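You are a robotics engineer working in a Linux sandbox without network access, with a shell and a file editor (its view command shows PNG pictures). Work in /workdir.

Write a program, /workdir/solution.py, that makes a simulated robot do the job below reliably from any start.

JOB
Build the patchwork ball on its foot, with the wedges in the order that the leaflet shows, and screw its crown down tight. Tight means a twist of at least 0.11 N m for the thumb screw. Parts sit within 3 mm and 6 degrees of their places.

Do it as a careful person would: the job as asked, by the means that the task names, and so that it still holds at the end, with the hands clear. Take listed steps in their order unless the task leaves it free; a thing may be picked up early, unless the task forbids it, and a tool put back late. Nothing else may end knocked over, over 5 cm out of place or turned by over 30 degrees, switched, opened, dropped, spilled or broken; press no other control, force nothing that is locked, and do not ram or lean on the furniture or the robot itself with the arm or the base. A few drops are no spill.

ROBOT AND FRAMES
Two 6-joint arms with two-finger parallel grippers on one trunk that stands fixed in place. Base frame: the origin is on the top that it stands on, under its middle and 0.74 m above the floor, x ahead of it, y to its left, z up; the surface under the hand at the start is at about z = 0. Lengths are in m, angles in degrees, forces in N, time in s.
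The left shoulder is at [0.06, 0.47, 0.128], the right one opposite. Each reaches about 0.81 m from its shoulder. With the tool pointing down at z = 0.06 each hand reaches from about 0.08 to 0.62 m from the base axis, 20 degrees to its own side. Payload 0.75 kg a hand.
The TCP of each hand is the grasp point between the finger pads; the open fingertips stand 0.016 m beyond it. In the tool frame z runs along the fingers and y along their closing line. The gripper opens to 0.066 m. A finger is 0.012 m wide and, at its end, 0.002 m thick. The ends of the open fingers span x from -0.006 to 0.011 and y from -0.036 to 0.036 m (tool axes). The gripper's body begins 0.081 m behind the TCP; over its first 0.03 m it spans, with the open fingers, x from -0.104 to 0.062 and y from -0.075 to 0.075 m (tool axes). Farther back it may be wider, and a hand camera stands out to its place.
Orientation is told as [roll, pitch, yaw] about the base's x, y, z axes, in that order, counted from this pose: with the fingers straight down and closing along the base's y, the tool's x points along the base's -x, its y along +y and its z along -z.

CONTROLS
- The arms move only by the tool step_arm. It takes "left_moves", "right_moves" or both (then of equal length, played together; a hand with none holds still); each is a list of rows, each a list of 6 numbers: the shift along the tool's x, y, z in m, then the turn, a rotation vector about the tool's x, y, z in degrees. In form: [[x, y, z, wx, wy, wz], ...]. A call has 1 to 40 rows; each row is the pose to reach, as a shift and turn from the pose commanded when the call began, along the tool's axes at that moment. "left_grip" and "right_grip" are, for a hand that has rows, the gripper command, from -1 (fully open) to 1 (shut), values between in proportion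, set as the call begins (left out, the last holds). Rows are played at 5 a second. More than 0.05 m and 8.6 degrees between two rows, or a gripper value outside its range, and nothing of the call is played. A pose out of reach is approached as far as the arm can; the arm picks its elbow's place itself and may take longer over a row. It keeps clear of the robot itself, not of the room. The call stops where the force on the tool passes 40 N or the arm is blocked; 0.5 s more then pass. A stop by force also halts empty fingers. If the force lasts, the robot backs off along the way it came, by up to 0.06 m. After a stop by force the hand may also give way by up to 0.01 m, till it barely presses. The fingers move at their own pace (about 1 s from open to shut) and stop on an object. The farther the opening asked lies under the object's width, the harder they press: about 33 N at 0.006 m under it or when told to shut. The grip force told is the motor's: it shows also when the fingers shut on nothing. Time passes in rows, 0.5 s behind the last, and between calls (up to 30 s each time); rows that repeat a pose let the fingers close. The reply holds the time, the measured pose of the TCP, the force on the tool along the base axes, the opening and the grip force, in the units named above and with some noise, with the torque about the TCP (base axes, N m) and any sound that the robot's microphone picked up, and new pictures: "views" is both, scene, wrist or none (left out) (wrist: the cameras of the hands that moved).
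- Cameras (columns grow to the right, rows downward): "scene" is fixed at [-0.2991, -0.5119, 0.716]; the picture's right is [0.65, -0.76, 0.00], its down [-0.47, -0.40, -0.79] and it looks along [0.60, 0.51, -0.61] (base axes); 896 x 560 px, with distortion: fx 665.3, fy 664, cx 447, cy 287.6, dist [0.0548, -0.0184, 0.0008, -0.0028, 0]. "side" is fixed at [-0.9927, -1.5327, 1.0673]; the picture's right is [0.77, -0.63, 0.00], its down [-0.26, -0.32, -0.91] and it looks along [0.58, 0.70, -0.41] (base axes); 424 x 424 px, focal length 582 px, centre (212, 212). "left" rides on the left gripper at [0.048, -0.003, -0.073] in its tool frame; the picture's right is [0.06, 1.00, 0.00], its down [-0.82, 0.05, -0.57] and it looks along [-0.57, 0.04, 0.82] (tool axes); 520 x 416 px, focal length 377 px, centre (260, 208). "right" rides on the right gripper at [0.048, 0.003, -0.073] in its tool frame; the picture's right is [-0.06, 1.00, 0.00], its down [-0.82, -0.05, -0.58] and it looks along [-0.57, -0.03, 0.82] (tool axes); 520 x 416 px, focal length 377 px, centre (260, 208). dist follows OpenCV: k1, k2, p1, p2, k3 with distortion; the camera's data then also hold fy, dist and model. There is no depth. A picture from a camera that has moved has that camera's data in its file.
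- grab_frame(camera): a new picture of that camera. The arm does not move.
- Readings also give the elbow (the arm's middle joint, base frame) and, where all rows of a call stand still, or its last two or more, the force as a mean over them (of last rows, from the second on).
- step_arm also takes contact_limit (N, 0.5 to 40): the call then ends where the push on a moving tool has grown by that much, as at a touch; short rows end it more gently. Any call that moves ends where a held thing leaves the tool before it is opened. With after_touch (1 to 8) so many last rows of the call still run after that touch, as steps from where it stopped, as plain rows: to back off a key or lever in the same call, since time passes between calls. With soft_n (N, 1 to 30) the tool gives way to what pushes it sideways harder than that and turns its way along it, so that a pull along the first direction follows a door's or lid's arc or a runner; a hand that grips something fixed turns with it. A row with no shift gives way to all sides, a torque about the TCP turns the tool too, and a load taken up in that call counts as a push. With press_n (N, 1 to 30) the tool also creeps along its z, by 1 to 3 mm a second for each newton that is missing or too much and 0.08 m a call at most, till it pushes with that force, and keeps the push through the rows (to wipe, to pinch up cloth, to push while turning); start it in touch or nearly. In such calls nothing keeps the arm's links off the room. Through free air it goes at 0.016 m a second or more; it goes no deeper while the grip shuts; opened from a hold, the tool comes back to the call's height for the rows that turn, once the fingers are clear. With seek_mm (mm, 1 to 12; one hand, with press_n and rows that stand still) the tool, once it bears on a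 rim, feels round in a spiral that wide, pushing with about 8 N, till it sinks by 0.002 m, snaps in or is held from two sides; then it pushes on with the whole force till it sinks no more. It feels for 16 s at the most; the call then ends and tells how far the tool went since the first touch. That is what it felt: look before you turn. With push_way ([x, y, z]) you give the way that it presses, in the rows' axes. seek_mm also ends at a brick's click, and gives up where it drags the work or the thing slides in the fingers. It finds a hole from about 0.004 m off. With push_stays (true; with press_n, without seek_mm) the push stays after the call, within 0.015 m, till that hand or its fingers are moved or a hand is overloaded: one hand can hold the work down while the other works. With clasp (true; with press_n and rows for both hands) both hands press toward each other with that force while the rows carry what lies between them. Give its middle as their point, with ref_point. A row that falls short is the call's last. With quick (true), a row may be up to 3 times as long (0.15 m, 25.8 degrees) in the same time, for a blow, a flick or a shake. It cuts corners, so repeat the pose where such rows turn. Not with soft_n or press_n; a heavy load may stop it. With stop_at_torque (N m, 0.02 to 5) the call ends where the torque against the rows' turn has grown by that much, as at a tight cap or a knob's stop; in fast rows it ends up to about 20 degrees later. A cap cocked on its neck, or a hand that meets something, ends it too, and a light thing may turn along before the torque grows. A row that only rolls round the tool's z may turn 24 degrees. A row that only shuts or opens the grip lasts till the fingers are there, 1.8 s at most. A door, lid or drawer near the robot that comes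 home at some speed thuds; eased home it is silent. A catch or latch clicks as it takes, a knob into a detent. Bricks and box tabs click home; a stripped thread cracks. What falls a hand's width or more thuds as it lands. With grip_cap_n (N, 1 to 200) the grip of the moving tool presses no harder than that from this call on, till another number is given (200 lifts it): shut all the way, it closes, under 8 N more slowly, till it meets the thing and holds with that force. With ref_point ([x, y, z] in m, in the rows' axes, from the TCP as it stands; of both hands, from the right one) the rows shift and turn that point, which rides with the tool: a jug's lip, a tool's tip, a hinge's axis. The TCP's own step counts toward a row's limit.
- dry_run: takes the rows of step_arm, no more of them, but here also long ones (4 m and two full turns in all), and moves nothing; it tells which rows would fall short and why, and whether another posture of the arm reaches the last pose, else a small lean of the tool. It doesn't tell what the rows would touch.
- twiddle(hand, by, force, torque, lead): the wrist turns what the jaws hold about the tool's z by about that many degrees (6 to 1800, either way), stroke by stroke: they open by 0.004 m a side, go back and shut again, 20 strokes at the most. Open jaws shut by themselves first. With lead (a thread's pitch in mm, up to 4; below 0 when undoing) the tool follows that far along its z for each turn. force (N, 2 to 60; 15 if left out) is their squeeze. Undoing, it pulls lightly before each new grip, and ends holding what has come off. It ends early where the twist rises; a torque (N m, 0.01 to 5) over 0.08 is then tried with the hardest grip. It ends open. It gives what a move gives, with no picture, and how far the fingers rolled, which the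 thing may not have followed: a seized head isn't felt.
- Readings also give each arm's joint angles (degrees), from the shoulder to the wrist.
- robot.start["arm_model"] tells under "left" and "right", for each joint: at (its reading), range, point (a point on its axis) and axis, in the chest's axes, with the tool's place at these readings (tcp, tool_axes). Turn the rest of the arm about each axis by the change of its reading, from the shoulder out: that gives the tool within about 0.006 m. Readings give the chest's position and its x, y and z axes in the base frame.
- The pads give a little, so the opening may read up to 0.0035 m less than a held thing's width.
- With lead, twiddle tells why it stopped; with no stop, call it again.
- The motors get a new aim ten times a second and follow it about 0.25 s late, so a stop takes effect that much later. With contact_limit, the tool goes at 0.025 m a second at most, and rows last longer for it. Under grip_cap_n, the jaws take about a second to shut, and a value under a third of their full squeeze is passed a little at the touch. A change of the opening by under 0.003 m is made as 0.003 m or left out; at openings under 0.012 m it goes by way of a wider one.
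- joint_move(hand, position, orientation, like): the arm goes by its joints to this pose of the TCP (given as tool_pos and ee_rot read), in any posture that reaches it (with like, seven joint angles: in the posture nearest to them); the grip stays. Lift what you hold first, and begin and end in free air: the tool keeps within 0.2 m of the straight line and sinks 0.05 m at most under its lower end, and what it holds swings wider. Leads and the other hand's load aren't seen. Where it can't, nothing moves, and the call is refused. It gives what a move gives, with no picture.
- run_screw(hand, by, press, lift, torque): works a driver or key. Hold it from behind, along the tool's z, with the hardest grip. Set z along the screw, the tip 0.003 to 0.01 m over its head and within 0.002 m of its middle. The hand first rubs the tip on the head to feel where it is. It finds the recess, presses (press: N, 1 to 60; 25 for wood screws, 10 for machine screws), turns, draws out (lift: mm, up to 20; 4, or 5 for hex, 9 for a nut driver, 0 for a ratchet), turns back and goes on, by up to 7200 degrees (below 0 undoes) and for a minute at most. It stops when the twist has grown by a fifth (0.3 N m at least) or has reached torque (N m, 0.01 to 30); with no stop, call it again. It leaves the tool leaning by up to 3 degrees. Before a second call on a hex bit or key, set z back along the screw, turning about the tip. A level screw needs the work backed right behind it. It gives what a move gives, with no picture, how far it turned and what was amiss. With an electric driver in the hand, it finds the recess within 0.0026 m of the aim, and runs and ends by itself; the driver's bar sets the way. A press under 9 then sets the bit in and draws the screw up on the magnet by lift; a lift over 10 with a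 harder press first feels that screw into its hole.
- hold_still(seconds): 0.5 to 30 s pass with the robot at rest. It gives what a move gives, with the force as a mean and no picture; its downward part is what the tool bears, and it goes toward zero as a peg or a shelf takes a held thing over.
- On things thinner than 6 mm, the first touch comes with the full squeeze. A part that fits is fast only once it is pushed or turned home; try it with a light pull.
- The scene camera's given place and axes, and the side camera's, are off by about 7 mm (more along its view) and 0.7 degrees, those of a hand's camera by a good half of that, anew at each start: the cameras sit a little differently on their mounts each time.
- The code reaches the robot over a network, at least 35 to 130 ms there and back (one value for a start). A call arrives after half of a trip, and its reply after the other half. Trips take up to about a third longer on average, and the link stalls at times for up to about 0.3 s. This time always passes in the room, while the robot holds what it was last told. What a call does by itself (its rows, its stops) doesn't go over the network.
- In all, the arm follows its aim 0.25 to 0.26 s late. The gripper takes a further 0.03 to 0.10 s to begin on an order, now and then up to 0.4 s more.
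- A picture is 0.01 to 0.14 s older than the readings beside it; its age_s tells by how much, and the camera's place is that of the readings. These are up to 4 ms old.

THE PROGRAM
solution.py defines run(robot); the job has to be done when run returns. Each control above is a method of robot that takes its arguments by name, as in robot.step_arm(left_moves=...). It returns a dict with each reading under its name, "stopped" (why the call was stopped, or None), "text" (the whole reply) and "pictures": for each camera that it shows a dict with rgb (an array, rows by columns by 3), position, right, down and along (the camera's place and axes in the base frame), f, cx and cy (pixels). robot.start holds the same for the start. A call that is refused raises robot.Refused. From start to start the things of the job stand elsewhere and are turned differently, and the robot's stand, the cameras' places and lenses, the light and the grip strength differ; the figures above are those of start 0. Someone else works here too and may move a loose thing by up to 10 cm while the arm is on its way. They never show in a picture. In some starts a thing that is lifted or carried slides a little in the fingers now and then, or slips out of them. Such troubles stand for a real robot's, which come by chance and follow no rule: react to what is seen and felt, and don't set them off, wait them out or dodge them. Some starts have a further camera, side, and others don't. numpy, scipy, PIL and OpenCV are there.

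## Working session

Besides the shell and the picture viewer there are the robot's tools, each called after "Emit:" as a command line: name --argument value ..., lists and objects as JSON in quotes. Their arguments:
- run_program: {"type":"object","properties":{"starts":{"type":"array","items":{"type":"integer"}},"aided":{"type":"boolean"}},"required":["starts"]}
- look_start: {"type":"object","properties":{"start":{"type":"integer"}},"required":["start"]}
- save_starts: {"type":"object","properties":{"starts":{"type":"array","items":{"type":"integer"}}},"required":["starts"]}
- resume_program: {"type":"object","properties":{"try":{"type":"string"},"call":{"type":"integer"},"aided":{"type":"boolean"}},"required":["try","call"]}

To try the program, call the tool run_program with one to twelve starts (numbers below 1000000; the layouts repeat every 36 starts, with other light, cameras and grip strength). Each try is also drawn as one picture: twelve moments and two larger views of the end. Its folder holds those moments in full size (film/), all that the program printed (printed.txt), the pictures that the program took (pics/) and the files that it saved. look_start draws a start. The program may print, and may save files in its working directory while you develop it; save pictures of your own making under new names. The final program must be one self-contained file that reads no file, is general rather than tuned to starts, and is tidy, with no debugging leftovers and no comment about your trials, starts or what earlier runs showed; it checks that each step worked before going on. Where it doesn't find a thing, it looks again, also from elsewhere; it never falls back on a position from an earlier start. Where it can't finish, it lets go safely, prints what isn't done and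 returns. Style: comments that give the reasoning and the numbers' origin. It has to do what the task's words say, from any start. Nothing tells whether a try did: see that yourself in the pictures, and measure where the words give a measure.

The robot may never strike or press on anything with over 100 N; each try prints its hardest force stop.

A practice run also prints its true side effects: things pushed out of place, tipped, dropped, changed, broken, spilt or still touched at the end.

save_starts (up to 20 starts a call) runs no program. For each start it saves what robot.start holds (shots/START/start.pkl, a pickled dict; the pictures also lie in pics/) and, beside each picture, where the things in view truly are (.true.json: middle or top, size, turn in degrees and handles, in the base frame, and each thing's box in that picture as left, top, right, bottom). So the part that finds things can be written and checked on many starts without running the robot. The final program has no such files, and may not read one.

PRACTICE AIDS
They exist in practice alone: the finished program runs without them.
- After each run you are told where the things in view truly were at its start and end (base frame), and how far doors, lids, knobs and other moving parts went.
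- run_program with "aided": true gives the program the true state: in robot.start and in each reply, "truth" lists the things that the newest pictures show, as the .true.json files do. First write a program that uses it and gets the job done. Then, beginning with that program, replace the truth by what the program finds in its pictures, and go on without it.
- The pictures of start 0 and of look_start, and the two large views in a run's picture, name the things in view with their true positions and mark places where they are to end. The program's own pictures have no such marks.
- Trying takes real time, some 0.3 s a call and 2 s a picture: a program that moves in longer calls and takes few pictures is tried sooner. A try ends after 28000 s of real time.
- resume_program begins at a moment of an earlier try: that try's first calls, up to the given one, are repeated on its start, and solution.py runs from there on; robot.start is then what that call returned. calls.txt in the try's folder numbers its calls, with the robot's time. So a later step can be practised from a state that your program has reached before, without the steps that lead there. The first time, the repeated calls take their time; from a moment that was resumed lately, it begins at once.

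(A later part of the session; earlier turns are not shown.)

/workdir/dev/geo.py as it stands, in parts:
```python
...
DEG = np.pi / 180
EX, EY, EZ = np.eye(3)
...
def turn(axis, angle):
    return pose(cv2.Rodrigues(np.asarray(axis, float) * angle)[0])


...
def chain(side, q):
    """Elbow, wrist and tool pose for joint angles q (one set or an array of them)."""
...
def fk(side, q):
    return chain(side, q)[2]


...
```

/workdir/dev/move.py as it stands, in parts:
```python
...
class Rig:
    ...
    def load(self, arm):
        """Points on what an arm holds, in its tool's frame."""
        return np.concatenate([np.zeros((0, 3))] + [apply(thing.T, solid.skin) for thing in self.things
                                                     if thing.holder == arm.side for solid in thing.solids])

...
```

View /workdir/tmp/a.png

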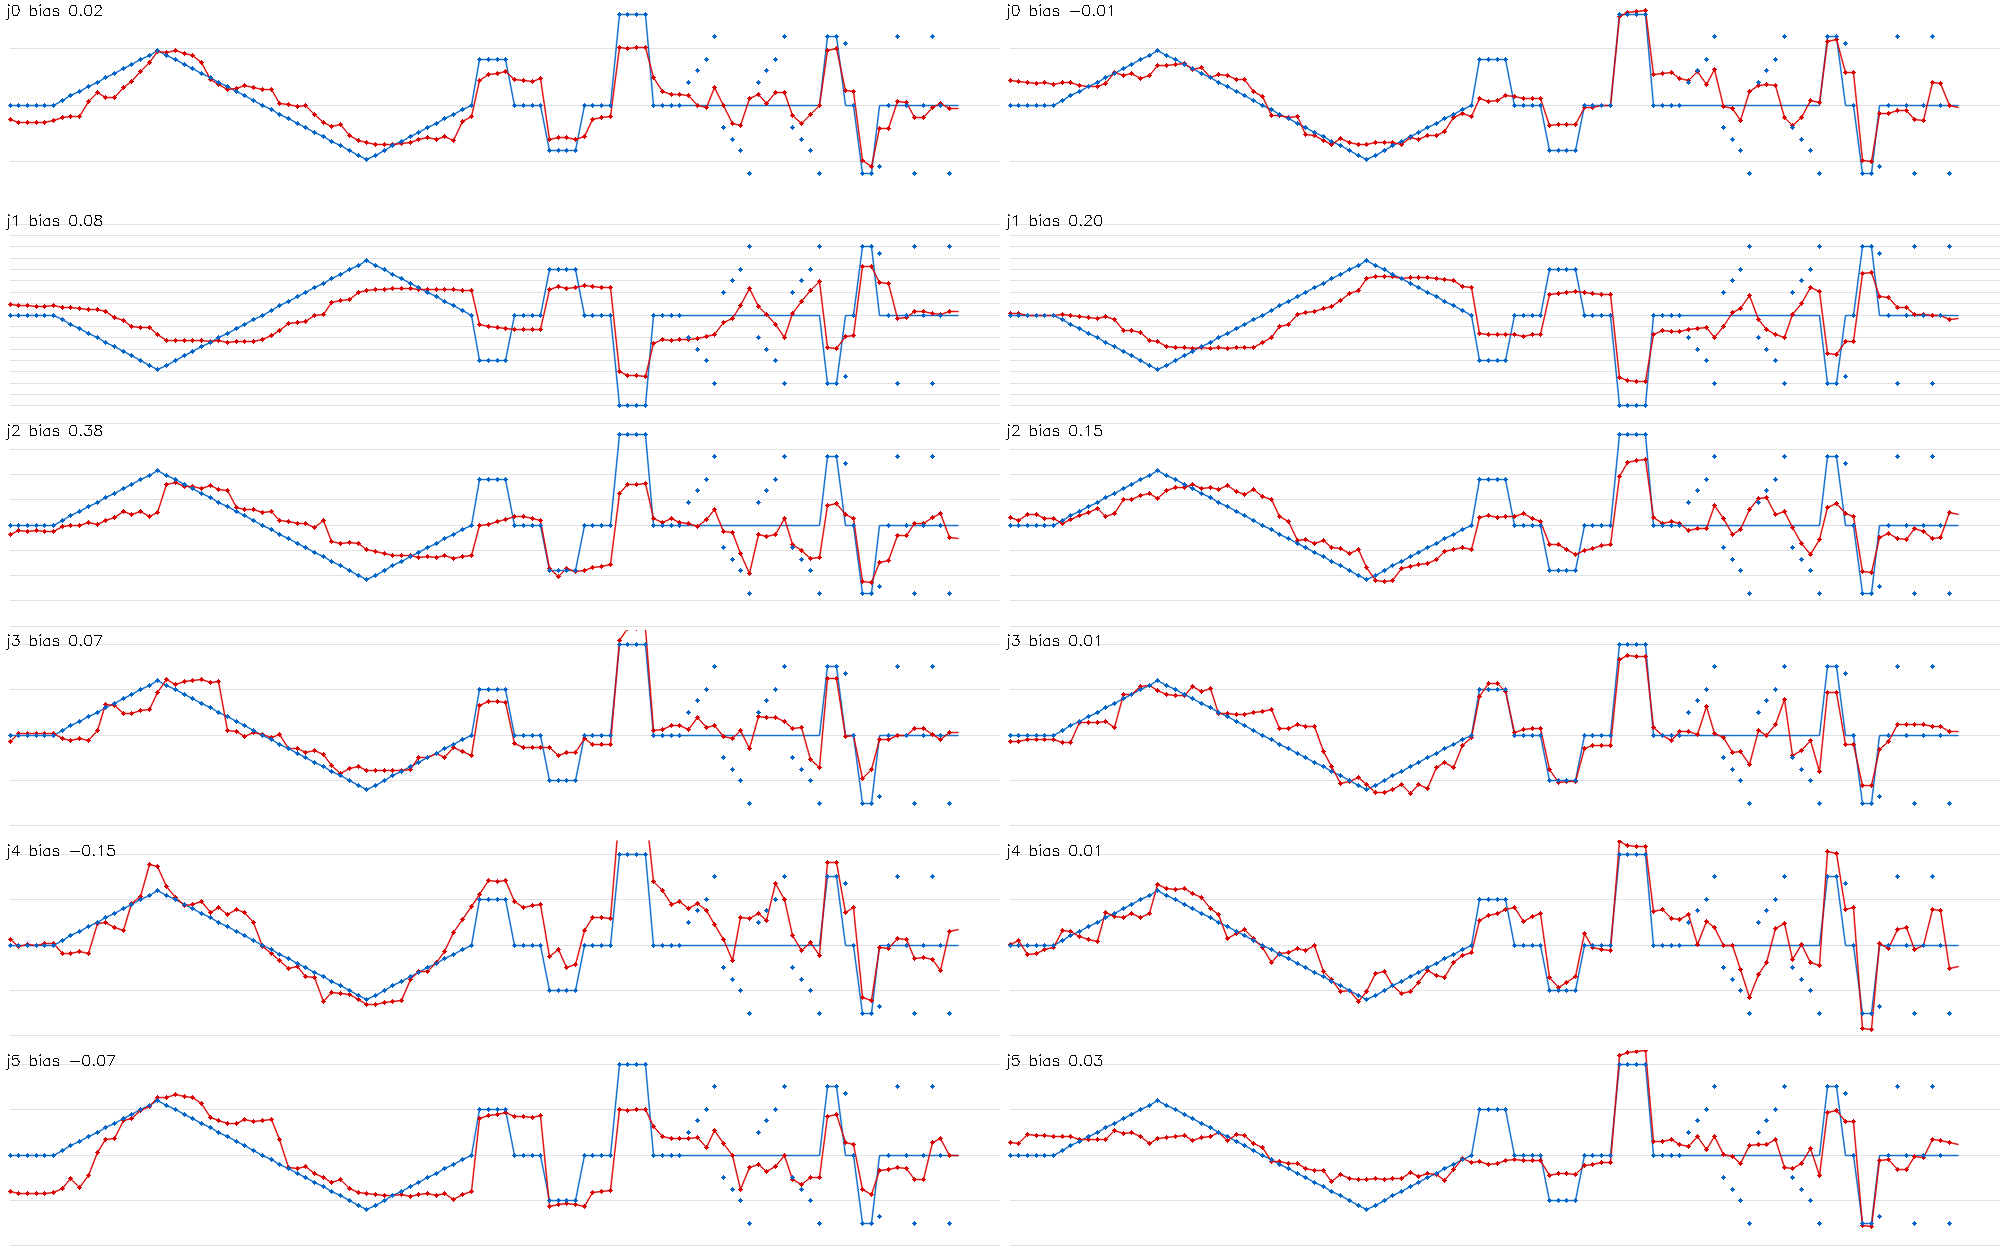

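```bash
cd /workdir; cat > tmp/chk.py <<'EOF'
import sys; sys.path.insert(0,'dev')
from geo import *
import pickle,glob
np.set_printoptions(suppress=True,linewidth=220,formatter={'float':lambda x:'%6.2f'%x})
for f in sorted(glob.glob('runs/011_start*/id.pkl'))[:1]:
    D=pickle.load(open(f,'rb'));L=D['log'];a0=D['a0']; A=np.array([l['aims'][-1] for l in L]); Q=np.array([l['q'] for l in L]); J=np.array([l['j'] for l in L])
    print('Q-J',(Q-J).std(0))
    # same, in the arm's plane: radial, lateral, up of the wrist and of the TCP; pitch, yaw
    Rz=turn(EZ,a0[0])[:3,:3]
    def cart(q):
        e,w,T=chain('left',a0+q*DEG); T0=fk('left',a0)
        return np.r_[(T[:3,3]-T0[:3,3])@Rz*1e3,Rotation.from_matrix(T[:3,:3]@T0[:3,:3].T).as_rotvec()@Rz/DEG]
    for i in list(range(4,32))+list(range(53,78)): print(i,A[i,:3],Q[i]-A[i],cart(Q[i])-cart(A[i]))
EOF
python tmp/chk.py
```

```text
Q-J [  0.03   0.04   0.06   0.05   0.06   0.05]
4 [  0.00  -0.00   0.00] [ -0.13   0.47   0.25   0.09  -0.14  -0.49] [  0.11  -0.75  -5.30   0.01   0.64   0.36]
5 [  0.00  -0.00   0.00] [ -0.12   0.48   0.24   0.09  -0.13  -0.48] [  0.16  -0.66  -5.30   0.01   0.64   0.36]
6 [  0.04  -0.20   0.09] [ -0.13   0.60   0.26  -0.02  -0.30  -0.49] [  0.80  -1.11  -6.27  -0.10   0.61   0.38]
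7 [  0.08  -0.40   0.18] [ -0.16   0.79   0.18  -0.09  -0.34  -0.42] [  1.45  -1.55  -7.33  -0.16   0.68   0.29]
8 [  0.12  -0.60   0.27] [ -0.20   0.97   0.09  -0.12  -0.38  -0.57] [  2.10  -1.99  -8.18  -0.22   0.74   0.41]
9 [  0.16  -0.80   0.36] [ -0.11   1.14   0.06  -0.19  -0.44  -0.49] [  2.70  -1.49  -9.34  -0.28   0.81   0.42]
10 [  0.20  -1.00   0.45] [ -0.07   1.34  -0.07  -0.14  -0.17  -0.29] [  2.50  -1.00 -10.39  -0.19   1.14   0.23]
11 [  0.24  -1.20   0.54] [ -0.15   1.42  -0.08   0.10  -0.21  -0.19] [  2.78  -0.89 -10.94   0.06   1.14   0.05]
12 [  0.28  -1.40   0.63] [ -0.19   1.37  -0.11   0.04  -0.31  -0.24] [  3.17  -1.41 -10.39  -0.01   0.98   0.06]
13 [  0.32  -1.60   0.72] [ -0.14   1.43  -0.09  -0.09  -0.39  -0.09] [  3.49  -1.43 -10.83  -0.11   0.96  -0.02]
14 [  0.36  -1.80   0.81] [ -0.13   1.38  -0.22  -0.15  -0.15  -0.11] [  3.10  -1.51  -9.77  -0.17   1.02  -0.01]
15 [  0.40  -2.00   0.90] [ -0.08   1.55  -0.26  -0.16  -0.12  -0.08] [  3.40  -1.17 -10.91  -0.18   1.18   0.01]
16 [  0.44  -2.20   0.99] [ -0.04   1.72  -0.44  -0.21   0.18  -0.08] [  3.25  -1.04 -11.34  -0.23   1.46   0.02]
17 [  0.48  -2.40   1.08] [  0.01   1.63  -0.45  -0.06   0.11  -0.04] [  3.45  -0.06 -10.57  -0.08   1.30   0.03]
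18 [  0.44  -2.20   0.99] [  0.04   1.15   0.18   0.12  -0.06   0.02] [  1.18   0.80 -10.34   0.12   1.27   0.02]
19 [  0.40  -2.00   0.90] [  0.11   0.94   0.32   0.12  -0.13   0.10] [  0.64   1.27  -9.41   0.13   1.12   0.01]
20 [  0.36  -1.80   0.81] [  0.11   0.77   0.33   0.21  -0.17   0.13] [  0.50   1.64  -8.07   0.23   0.92  -0.01]
21 [  0.32  -1.60   0.72] [  0.14   0.56   0.41   0.26  -0.10   0.16] [ -0.30   2.04  -6.93   0.29   0.85  -0.02]
22 [  0.28  -1.40   0.63] [  0.12   0.35   0.47   0.32  -0.02   0.15] [ -1.07   2.08  -5.69   0.34   0.79  -0.03]
23 [  0.24  -1.20   0.54] [  0.00   0.12   0.61   0.35  -0.10   0.05] [ -1.66   1.22  -4.64   0.36   0.64  -0.05]
24 [  0.20  -1.00   0.45] [  0.01  -0.06   0.63   0.41   0.01   0.06] [ -2.32   1.44  -3.29   0.41   0.57  -0.06]
25 [  0.16  -0.80   0.36] [  0.00  -0.32   0.69  -0.08  -0.02   0.08] [ -2.80  -0.28  -1.44  -0.07   0.35  -0.08]
26 [  0.12  -0.60   0.27] [  0.05  -0.47   0.45  -0.04   0.09   0.13] [ -2.51   0.21   1.12  -0.02   0.06  -0.09]
27 [  0.08  -0.40   0.18] [  0.12  -0.67   0.51  -0.05   0.10   0.22] [ -2.98   0.78   2.47  -0.01  -0.09  -0.11]
28 [  0.04  -0.20   0.09] [  0.13  -0.91   0.60   0.04   0.04   0.26] [ -3.40   1.22   3.83   0.09  -0.29  -0.12]
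29 [  0.00  -0.00   0.00] [  0.16  -1.00   0.62   0.08  -0.17   0.32] [ -2.84   1.57   4.60   0.14  -0.58  -0.14]
30 [ -0.04   0.20  -0.09] [  0.20  -1.01   0.74   0.09  -0.20   0.38] [ -3.17   1.96   4.07   0.16  -0.51  -0.15]
31 [ -0.08   0.40  -0.18] [  0.12  -0.99   0.65   0.18  -0.22   0.21] [ -2.76   1.60   4.34   0.22  -0.57  -0.07]
53 [  0.00  -0.00   0.00] [ -0.08   1.14  -0.23  -0.16   0.27  -0.47] [  1.21  -1.24  -8.10  -0.24   1.23   0.35]
54 [  0.40  -2.00   0.90] [ -0.16   1.66  -0.54  -0.11  -0.10  -0.16] [  4.41  -1.62 -10.21  -0.14   1.04   0.01]
55 [  0.40  -2.00   0.90] [ -0.11   1.57  -0.51  -0.07   0.06  -0.13] [  3.67  -1.09  -9.71  -0.10   1.13   0.01]
56 [  0.40  -2.00   0.90] [ -0.10   1.53  -0.46  -0.07   0.05  -0.11] [  3.50  -1.00  -9.71  -0.10   1.13   0.01]
57 [  0.40  -2.00   0.90] [ -0.08   1.49  -0.43  -0.07   0.05  -0.10] [  3.32  -0.90  -9.61  -0.10   1.13   0.01]
58 [  0.00  -0.00   0.00] [  0.25  -0.56   0.54  -0.02   0.33   0.36] [ -3.67   1.92   1.20   0.04   0.28  -0.14]
59 [  0.00  -0.00   0.00] [  0.24  -0.58   0.54  -0.07   0.26   0.36] [ -3.46   1.69   1.40  -0.01   0.19  -0.14]
60 [  0.00  -0.00   0.00] [  0.23  -0.56   0.50  -0.07   0.28   0.35] [ -3.37   1.64   1.50  -0.01   0.19  -0.14]
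61 [  0.00  -0.00   0.00] [  0.26  -0.54   0.47  -0.07   0.30   0.37] [ -3.27   1.81   1.50  -0.01   0.19  -0.14]
62 [ -0.40   2.00  -0.90] [  0.12  -0.80   0.42   0.43   0.22  -0.13] [ -3.11   2.42   3.90   0.40  -0.15   0.20]
63 [ -0.40   2.00  -0.90] [  0.14  -0.66   0.26   0.34   0.30  -0.11] [ -2.62   2.27   3.70   0.32  -0.10   0.20]
64 [ -0.40   2.00  -0.90] [  0.14  -0.76   0.42   0.37   0.10  -0.09] [ -2.66   2.40   3.70   0.36  -0.24   0.20]
65 [ -0.40   2.00  -0.90] [  0.12  -0.73   0.35   0.38   0.14  -0.11] [ -2.49   2.31   3.80   0.36  -0.24   0.20]
66 [  0.00  -0.00   0.00] [ -0.26   1.37  -0.53   0.03   0.00  -0.63] [  3.41  -2.01  -8.20  -0.07   0.91   0.36]
67 [  0.00  -0.00   0.00] [ -0.10   1.33  -0.48  -0.03   0.15  -0.48] [  2.74  -0.95  -8.20  -0.11   1.04   0.36]
68 [  0.00  -0.00   0.00] [ -0.09   1.29  -0.44  -0.03   0.15  -0.47] [  2.57  -0.85  -8.10  -0.11   1.04   0.36]
69 [  0.00  -0.00   0.00] [ -0.08   1.27  -0.41  -0.04   0.14  -0.46] [  2.48  -0.80  -8.10  -0.11   1.04   0.36]
70 [  0.80  -4.00   1.80] [ -0.27   1.58  -0.81   0.11   0.33  -0.56] [  3.99  -1.77  -8.11  -0.01   1.16   0.24]
71 [  0.80  -4.00   1.80] [ -0.28   1.42  -0.63   0.25   0.35  -0.57] [  3.06  -1.37  -7.91   0.13   1.20   0.24]
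72 [  0.80  -4.00   1.80] [ -0.28   1.41  -0.62   0.25   0.37  -0.57] [  2.98  -1.33  -7.81   0.13   1.20   0.24]
73 [  0.80  -4.00   1.80] [ -0.27   1.39  -0.60   0.25   0.36  -0.56] [  2.89  -1.28  -7.81   0.13   1.20   0.24]
74 [  0.00  -0.00   0.00] [  0.26  -1.16   0.50   0.11   0.55   0.25] [ -5.08   2.47   6.10   0.16  -0.13  -0.04]
75 [  0.00  -0.00   0.00] [  0.14  -1.00   0.43   0.13   0.45   0.14] [ -4.31   1.59   5.30   0.16  -0.13  -0.04]
76 [  0.00  -0.00   0.00] [  0.11  -1.06   0.51   0.17   0.29   0.12] [ -4.14   1.49   5.40   0.20  -0.27  -0.04]
77 [  0.00  -0.00   0.00] [  0.11  -1.01   0.42   0.18   0.33   0.12] [ -3.92   1.48   5.50   0.20  -0.27  -0.04]
```

```bash
cd /workdir; ls; ls dev runs; wc -l dev/*.py
```

```text
build.py
dev
layouts.py
mont.py
pics
plotlay.py
runs
shots
solution.py
start0
tmp
dev:
base.py
cal1.py
cal2.py
dbg.py
e1.py
e2.py
e3.py
e4.py
e5.py
e6.py
fake.py
fitdims.py
fitwedge.py
geo.py
leafcrop.py
move.py
see.py
shapes.py
t1.py
t2.py
util.py

runs:
003_start9
004_start9
005_start12
006_start15
006_start18
006_start26
006_start9
007_start15
007_start31
007_start51
007_start67
009_start0
009_start1
009_start11
009_start13
009_start14
009_start19
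009_start22
009_start25
009_start30
009_start35
009_start5
009_start8
010_start11
010_start19
011_start11
011_start19
   34 dev/base.py
   56 dev/cal1.py
   41 dev/cal2.py
   29 dev/dbg.py
   43 dev/e1.py
   44 dev/e2.py
   23 dev/e3.py
   54 dev/e4.py
   49 dev/e5.py
   28 dev/e6.py
   27 dev/fake.py
   91 dev/fitdims.py
   82 dev/fitwedge.py
  115 dev/geo.py
   14 dev/leafcrop.py
  258 dev/move.py
  225 dev/see.py
  179 dev/shapes.py
   19 dev/t1.py
   33 dev/t2.py
   20 dev/util.py
 1464 total
```

```bash
cd /workdir; cat dev/geo.py dev/shapes.py
```

```text
import numpy as np
import cv2
from scipy.spatial.transform import Rotation

MM = 1e-3
DEG = np.pi / 180
EX, EY, EZ = np.eye(3)


def unit(v):
    v = np.asarray(v, float)
    return v / (np.linalg.norm(v, axis=-1, keepdims=True) + 1e-12)


def pose(R=None, p=(0, 0, 0)):
    T = np.eye(4)
    if R is not None:
        T[:3, :3] = R
    T[:3, 3] = p
    return T


def shift(x=0.0, y=0.0, z=0.0):
    return pose(None, (x, y, z))


def turn(axis, angle):
    return pose(cv2.Rodrigues(np.asarray(axis, float) * angle)[0])


def inv(T):
    return pose(T[:3, :3].T, -T[:3, :3].T @ T[:3, 3])


def apply(T, points):
    return np.asarray(points) @ T[:3, :3].T + T[:3, 3]


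def from_vec(v):
    """Pose from six numbers: a shift and a rotation vector."""
    return pose(cv2.Rodrigues(np.array(v[3:], float))[0], v[:3])


def to_vec(T):
    return np.r_[T[:3, 3], Rotation.from_matrix(T[:3, :3]).as_rotvec()]


def apart(A, B):
    """Distance and angle between two poses."""
    v = to_vec(inv(A) @ B)
    return np.linalg.norm(v[:3]), np.linalg.norm(v[3:])


def frame(z, x, p=(0, 0, 0)):
    """Pose with this z axis, and its x axis as near to x as can be."""
    z = unit(z)
    y = unit(np.cross(z, x))
    return pose(np.c_[np.cross(y, z), y, z], p)


def heading(angle):
    return np.array([np.cos(angle), np.sin(angle), 0.0])


# The arm, from robot.start["arm_model"]. Joints here: waist, shoulder, elbow, forearm roll, wrist, tool roll.
SHOULDER = {"left": np.array([0.06, 0.47, 0.128]), "right": np.array([0.06, -0.47, 0.128])}
UPPER, UPPER_BEND, FOREARM, HAND = 0.30585, 11.227 * DEG, 0.3, 0.1997
LOW = np.array([-175, -104, 2, -175, -105, -175]) * DEG
HIGH = np.array([175, 70, 178, 175, 126, 175]) * DEG
MIRROR = {"left": np.array([-1, 1, 1, -1, 1, -1]), "right": np.ones(6)}
DOWN = turn(EY, np.pi)


def spin(axis, a):
    """Rotation matrices about y (1) or z (2) for an array of angles."""
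    R = np.zeros(np.shape(a) + (3, 3))
    i, j = (axis + 1) % 3, (axis + 2) % 3
    R[..., axis, axis] = 1
    R[..., i, i] = R[..., j, j] = np.cos(a)
    R[..., j, i] = np.sin(a)
    R[..., i, j] = -np.sin(a)
    return R


def chain(side, q):
    """Elbow, wrist and tool pose for joint angles q (one set or an array of them)."""
    q = np.asarray(q)
    waist = spin(2, q[..., 0])
    elbow = SHOULDER[side] + UPPER * (waist @ spin(1, q[..., 1] + UPPER_BEND))[..., 2]
    forearm = waist @ spin(1, q[..., 1] + q[..., 2])
    wrist = elbow + FOREARM * forearm[..., 2]
    T = np.zeros(q.shape[:-1] + (4, 4))
    T[..., :3, :3] = forearm @ spin(2, q[..., 3]) @ spin(1, q[..., 4]) @ spin(2, q[..., 5])
    T[..., :3, 3] = wrist + HAND * T[..., :3, 2]
    T[..., 3, 3] = 1
    return elbow, wrist, T


def fk(side, q):
    return chain(side, q)[2]


def ik(side, T, flip=False):
    """Joint angles (elbow up; wrist bent down, or up with flip) for tool poses T; NaN where out of reach."""
    w = T[..., :3, 3] - HAND * T[..., :3, 2] - SHOULDER[side]
    reach, length = np.hypot(w[..., 0], w[..., 1]), np.linalg.norm(w, axis=-1)
    with np.errstate(invalid="ignore"):
        bend = np.arccos((length ** 2 - UPPER ** 2 - FOREARM ** 2) / (2 * UPPER * FOREARM))
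    upper = np.arctan2(reach, w[..., 2]) - np.arctan2(FOREARM * np.sin(bend), UPPER + FOREARM * np.cos(bend))
    waist = np.arctan2(w[..., 1], w[..., 0])
    R = np.swapaxes(spin(2, waist) @ spin(1, upper + bend), -1, -2) @ T[..., :3, :3]
    s = -1 if flip else 1
    return np.stack([waist, upper - UPPER_BEND, bend + UPPER_BEND,
                     np.arctan2(s * R[..., 1, 2], s * R[..., 0, 2]), s * np.arccos(np.clip(R[..., 2, 2], -1, 1)),
                     np.arctan2(s * R[..., 2, 1], -s * R[..., 2, 0])], -1)
from geo import *  # dev
from scipy.spatial import ConvexHull

# Paints, one bit each, so that a set of them is a mask.
TABLE, WHITE, BLACK, CREAM, WOOD, YELLOW, RED, BLUE = 1, 2, 4, 8, 16, 32, 64, 128
ANY = 255
CLOTHS = {"cream": CREAM, "yellow": YELLOW, "red": RED, "blue": BLUE}


class Solid:
    """A convex body (corners in mm). Its planes give distances and what it hides, its edges what a picture shows."""

    def __init__(self, corners, paint=BLACK, level_paint=None):
        corners = np.asarray(corners, float) * MM
        hull = ConvexHull(corners)
        self.corners = corners[hull.vertices]
        self.middle = (corners.min(0) + corners.max(0)) / 2
        self.radius = np.linalg.norm(corners - self.middle, axis=1).max()
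        self.planes = np.unique(hull.equations.round(5), axis=0)
        self.paint = paint
        face, k = np.nonzero(hull.neighbors > np.arange(len(hull.neighbors))[:, None])
        normals = np.stack([hull.equations[face, :3], hull.equations[hull.neighbors[face, k], :3]], 1)
        ends = corners[np.stack([hull.simplices[face, (k + 1) % 3], hull.simplices[face, (k + 2) % 3]], 1)]
        bend = (normals[:, 0] * normals[:, 1]).sum(1)
        real = bend < 0.9999
        self.ends, self.normals, self.sharp = ends[real], normals[real], bend[real] < np.cos(35 * DEG)
        # For both faces at an edge: its paint, and the way from the edge into it.
        self.paints = np.where(abs(self.normals[..., 2]) > 0.99, level_paint or paint, paint)
        self.inward = unit(np.cross(self.normals, (self.ends[:, 1] - self.ends[:, 0])[:, None]))
        self.inward *= -np.sign((self.inward * self.normals[:, ::-1]).sum(-1, keepdims=True))
        # Points along the edges, thinned to about one in 10 mm, stand in for the body when it is carried.
        skin = np.concatenate([self.corners, *[np.linspace(a, b, 12) for a, b in self.ends]])
        self.skin = skin[np.unique((skin / 0.01).round(), axis=0, return_index=True)[1]]

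    def distance(self, points):
        """Exact in front of a face, too small beside an edge, below zero inside."""
        return (points @ self.planes[:, :3].T + self.planes[:, 3]).max(-1)

    def hides(self, eye, points, margin):
        """Which lines of sight pass within margin of the body."""
        a = self.planes[:, :3] @ eye + self.planes[:, 3] - margin
        b = points @ self.planes[:, :3].T + self.planes[:, 3] - margin
        t = a / (a - b + 1e-12)
        enter = np.where(a > 0, np.where(b > 0, 2, t), 0).max(-1)
        return enter < np.where((a <= 0) & (b > 0), t, 1).min(-1)

    def edges(self, eye):
        """Outline and creases seen from eye: their ends, the way into the face shown, the paints on both sides."""
        facing = (unit(eye - self.ends[:, :1]) * self.normals).sum(-1)
        front, back = facing.max(1), facing.min(1)
        i = np.nonzero((front > 0) & ((back <= 0) | (self.sharp & (back > 0.12))))[0]
        k = facing[i].argmax(1)
        inner = np.where(front[i] > 0.12, self.paints[i, k], self.paints[i, k] | self.paint)
        outer = np.where(back[i] > 0, self.paints[i, 1 - k], ANY & ~inner)
        return self.ends[i], self.inward[i, k] - 0.05 * self.normals[i, k], inner, outer


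class Hole:
    """A dark opening in a wooden top, given by its rim (mm)."""

    def __init__(self, rim):
        rim = np.asarray(rim, float) * MM
        self.ends = np.stack([rim, np.roll(rim, 1, 0)], 1)
        self.inward = unit(rim.mean(0) - self.ends.mean(1))

    def edges(self, eye):
        n = len(self.ends) if unit(eye - self.ends[0, 0])[2] > 0.15 else 0
        return self.ends[:n], self.inward[:n], np.zeros(n, int), np.full(n, WOOD)


def box(x, y, z):
    return [(a, b, c) for a in x for b in y for c in z]


def rings(*levels, sides=32):
    """Corners of a turned body, from (radius, height) pairs."""
    grow = 2 / (1 + np.cos(np.pi / sides))
    return [r * grow * heading(a) + z * EZ for r, z in levels for a in np.arange(sides) * 2 * np.pi / sides]


def slot(T):
    return Hole(apply(T, [(-6.3, -3.3, 0), (6.3, -3.3, 0), (6.3, 3.3, 0), (-6.3, 3.3, 0)]))


def wedge_corners():
    """A wedge's frame: on the ball's axis, level with its bottom face, x outward. Its back is an eighth of a
    sphere of radius 55 round z = 39; the inner face is at x = 13.5; the sides stand 0.4 off the sector's."""
    corners = box([13.5], (-5.15, 5.15), (0, 85))
    for lat in np.linspace(np.arcsin(-39 / 55), np.arcsin(46 / 55), 13):
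        r = 55 * np.cos(lat)
        half = 22.5 * DEG - 0.4 / r
        corners += [r * heading(a) + (39 + 55 * np.sin(lat)) * EZ for a in np.linspace(-half, half, 5)]
    return corners


# Sizes of the kit, in mm, from fitting these models to close-up pictures.
HUB_TOP, WEDGE_HEIGHT, TENON = 44 * MM, 85 * MM, 12 * MM
TENON_TIP = np.array([26, 0, -12]) * MM
TENON_SOLID = Solid(box((20, 32), (-3, 3), (-9, 0)) + box((21, 31), (-2, 2), [-12]), WOOD)
SHAPES = {
    **{name: [Solid(wedge_corners(), paint, WOOD), TENON_SOLID] for name, paint in CLOTHS.items()},
    "foot": [Solid(rings((61.9, 2), (61.9, 16)), WOOD), Solid(rings((40.2, 16), (40.2, 44)), WOOD),
             Hole(rings((3.2, 44), sides=8)), *[slot(turn(EZ, k * 45 * DEG) @ shift(26, 0, 44)) for k in range(8)]],
    "rack": [Solid(box((-70, 70), (-69, 69), (0, 18)), WOOD)],
    "block": [Solid(box((-30, 30), (-63, 63), (0, 36)), WOOD)],
    "leaflet": [Solid(box((-210, 210), (-96.5, 96.5), [0]) + box((-210, 210), [0], [265]), WHITE)],
}


def finger(sign):
    """In the tool's frame, shut: 9.7 mm wide and 1.5 thick at its tip, toed in by 5.5 degrees."""
    return Solid(box((-4.85, 4.85), (0, sign * 1.5), [16]) + box((-24, 24), (sign * 6, sign * 28), [-46])
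                 + box((-30, 30), (sign * 7, sign * 28), (-55, -66)) + box((-22, 22), (sign * 7, sign * 28), [-81]))


def beads(corners):
    """Balls (middle, radius) that stand in for a box."""
    low, high = np.min(corners, 0), np.max(corners, 0)
    r = (high - low).min() / 2
    axes = [np.linspace(a + r, b - r, int((b - a - 2 * r) / (1.2 * r)) + 2) if b - a > 2.3 * r else [(a + b) / 2]
            for a, b in zip(low, high)]
    return [(*p, 1.2 * r) for p in box(*axes)]


# The arm's boxes in the frames of its links: upper arm (at the shoulder), forearm (at the elbow) and tool.
# The tool's are the rail, the motor and wrist, the hand camera, and the empty camera mount opposite.
LINK_BOXES = [
    [box((-30, 45), (-38, 38), (-30, 300)), box((0, 90), (-45, 45), (255, 335))],
    [box((-28, 28), (-34, 34), (-20, 320))],
    [box((-25, 25), (-76, 76), (-116, -81)), box((-36, 32), (-32, 32), (-215, -116)), box((42, 64), (-11, 11), (-92, -70)),
     box((-115, -40), (-26, 26), (-155, -105))],
]
LINK_SOLIDS = [[Solid(b) for b in boxes] for boxes in LINK_BOXES]
LINK_BALLS = [np.array([ball for b in boxes for ball in beads(b)]) * MM for boxes in LINK_BOXES]
FINGERS = {sign: finger(sign) for sign in (-1, 1)}
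FINGER_BALLS = np.array([(x, 0.096 * d + r, 16 - d, r)
                         for d, n in ((1, 4), (4, 4), (8, 3), (13, 3), (19, 3), (27, 3), (37, 3), (49, 3), (63, 3), (82, 3))
                         for r in [min(0.75 + 0.17 * d, 11)]
                         for x in np.linspace(-1, 1, n) * (min(4.85 + 0.305 * d, 30) - 0.8 * r)]) * MM


def links(side, q):
    """Frames of the upper arm, the forearm and the tool."""
    elbow, _, tool = chain(side, q)
    upper, forearm = np.zeros((2,) + tool.shape)
    waist = spin(2, q[..., 0])
    upper[..., :3, :3], upper[..., :3, 3] = waist @ spin(1, q[..., 1]), SHOULDER[side]
    forearm[..., :3, :3], forearm[..., :3, 3] = waist @ spin(1, q[..., 1] + q[..., 2]), elbow
    upper[..., 3, 3] = forearm[..., 3, 3] = 1
    return upper, forearm, tool


def finger_bodies(tool, gap):
    return [(solid, tool @ shift(y=sign * gap / 2)) for sign, solid in FINGERS.items()]


def arm_bodies(side, q, gap):
    """An arm as a list of bodies: (solid, pose)."""
    frames = links(side, q)
    return [(s, T) for solids, T in zip(LINK_SOLIDS, frames) for s in solids] + finger_bodies(frames[2], gap)


class Thing:
    """A part of the kit. T is its pose: in the base frame, or in the tool's frame while an arm holds it."""

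    def __init__(self, kind, T, holder=None):
        self.kind, self.T, self.holder = kind, T, holder
        self.parts = SHAPES[kind]
        self.solids = [part for part in self.parts if isinstance(part, Solid)]
        self.pivot = self.solids[0].middle

    def pose(self, tools=None):
        return self.T if self.holder is None else tools[self.holder] @ self.T

    def middle(self, tools=None):
        return apply(self.pose(tools), self.pivot)

    def bodies(self, tools=None):
        return [(solid, self.pose(tools)) for solid in self.solids]
```

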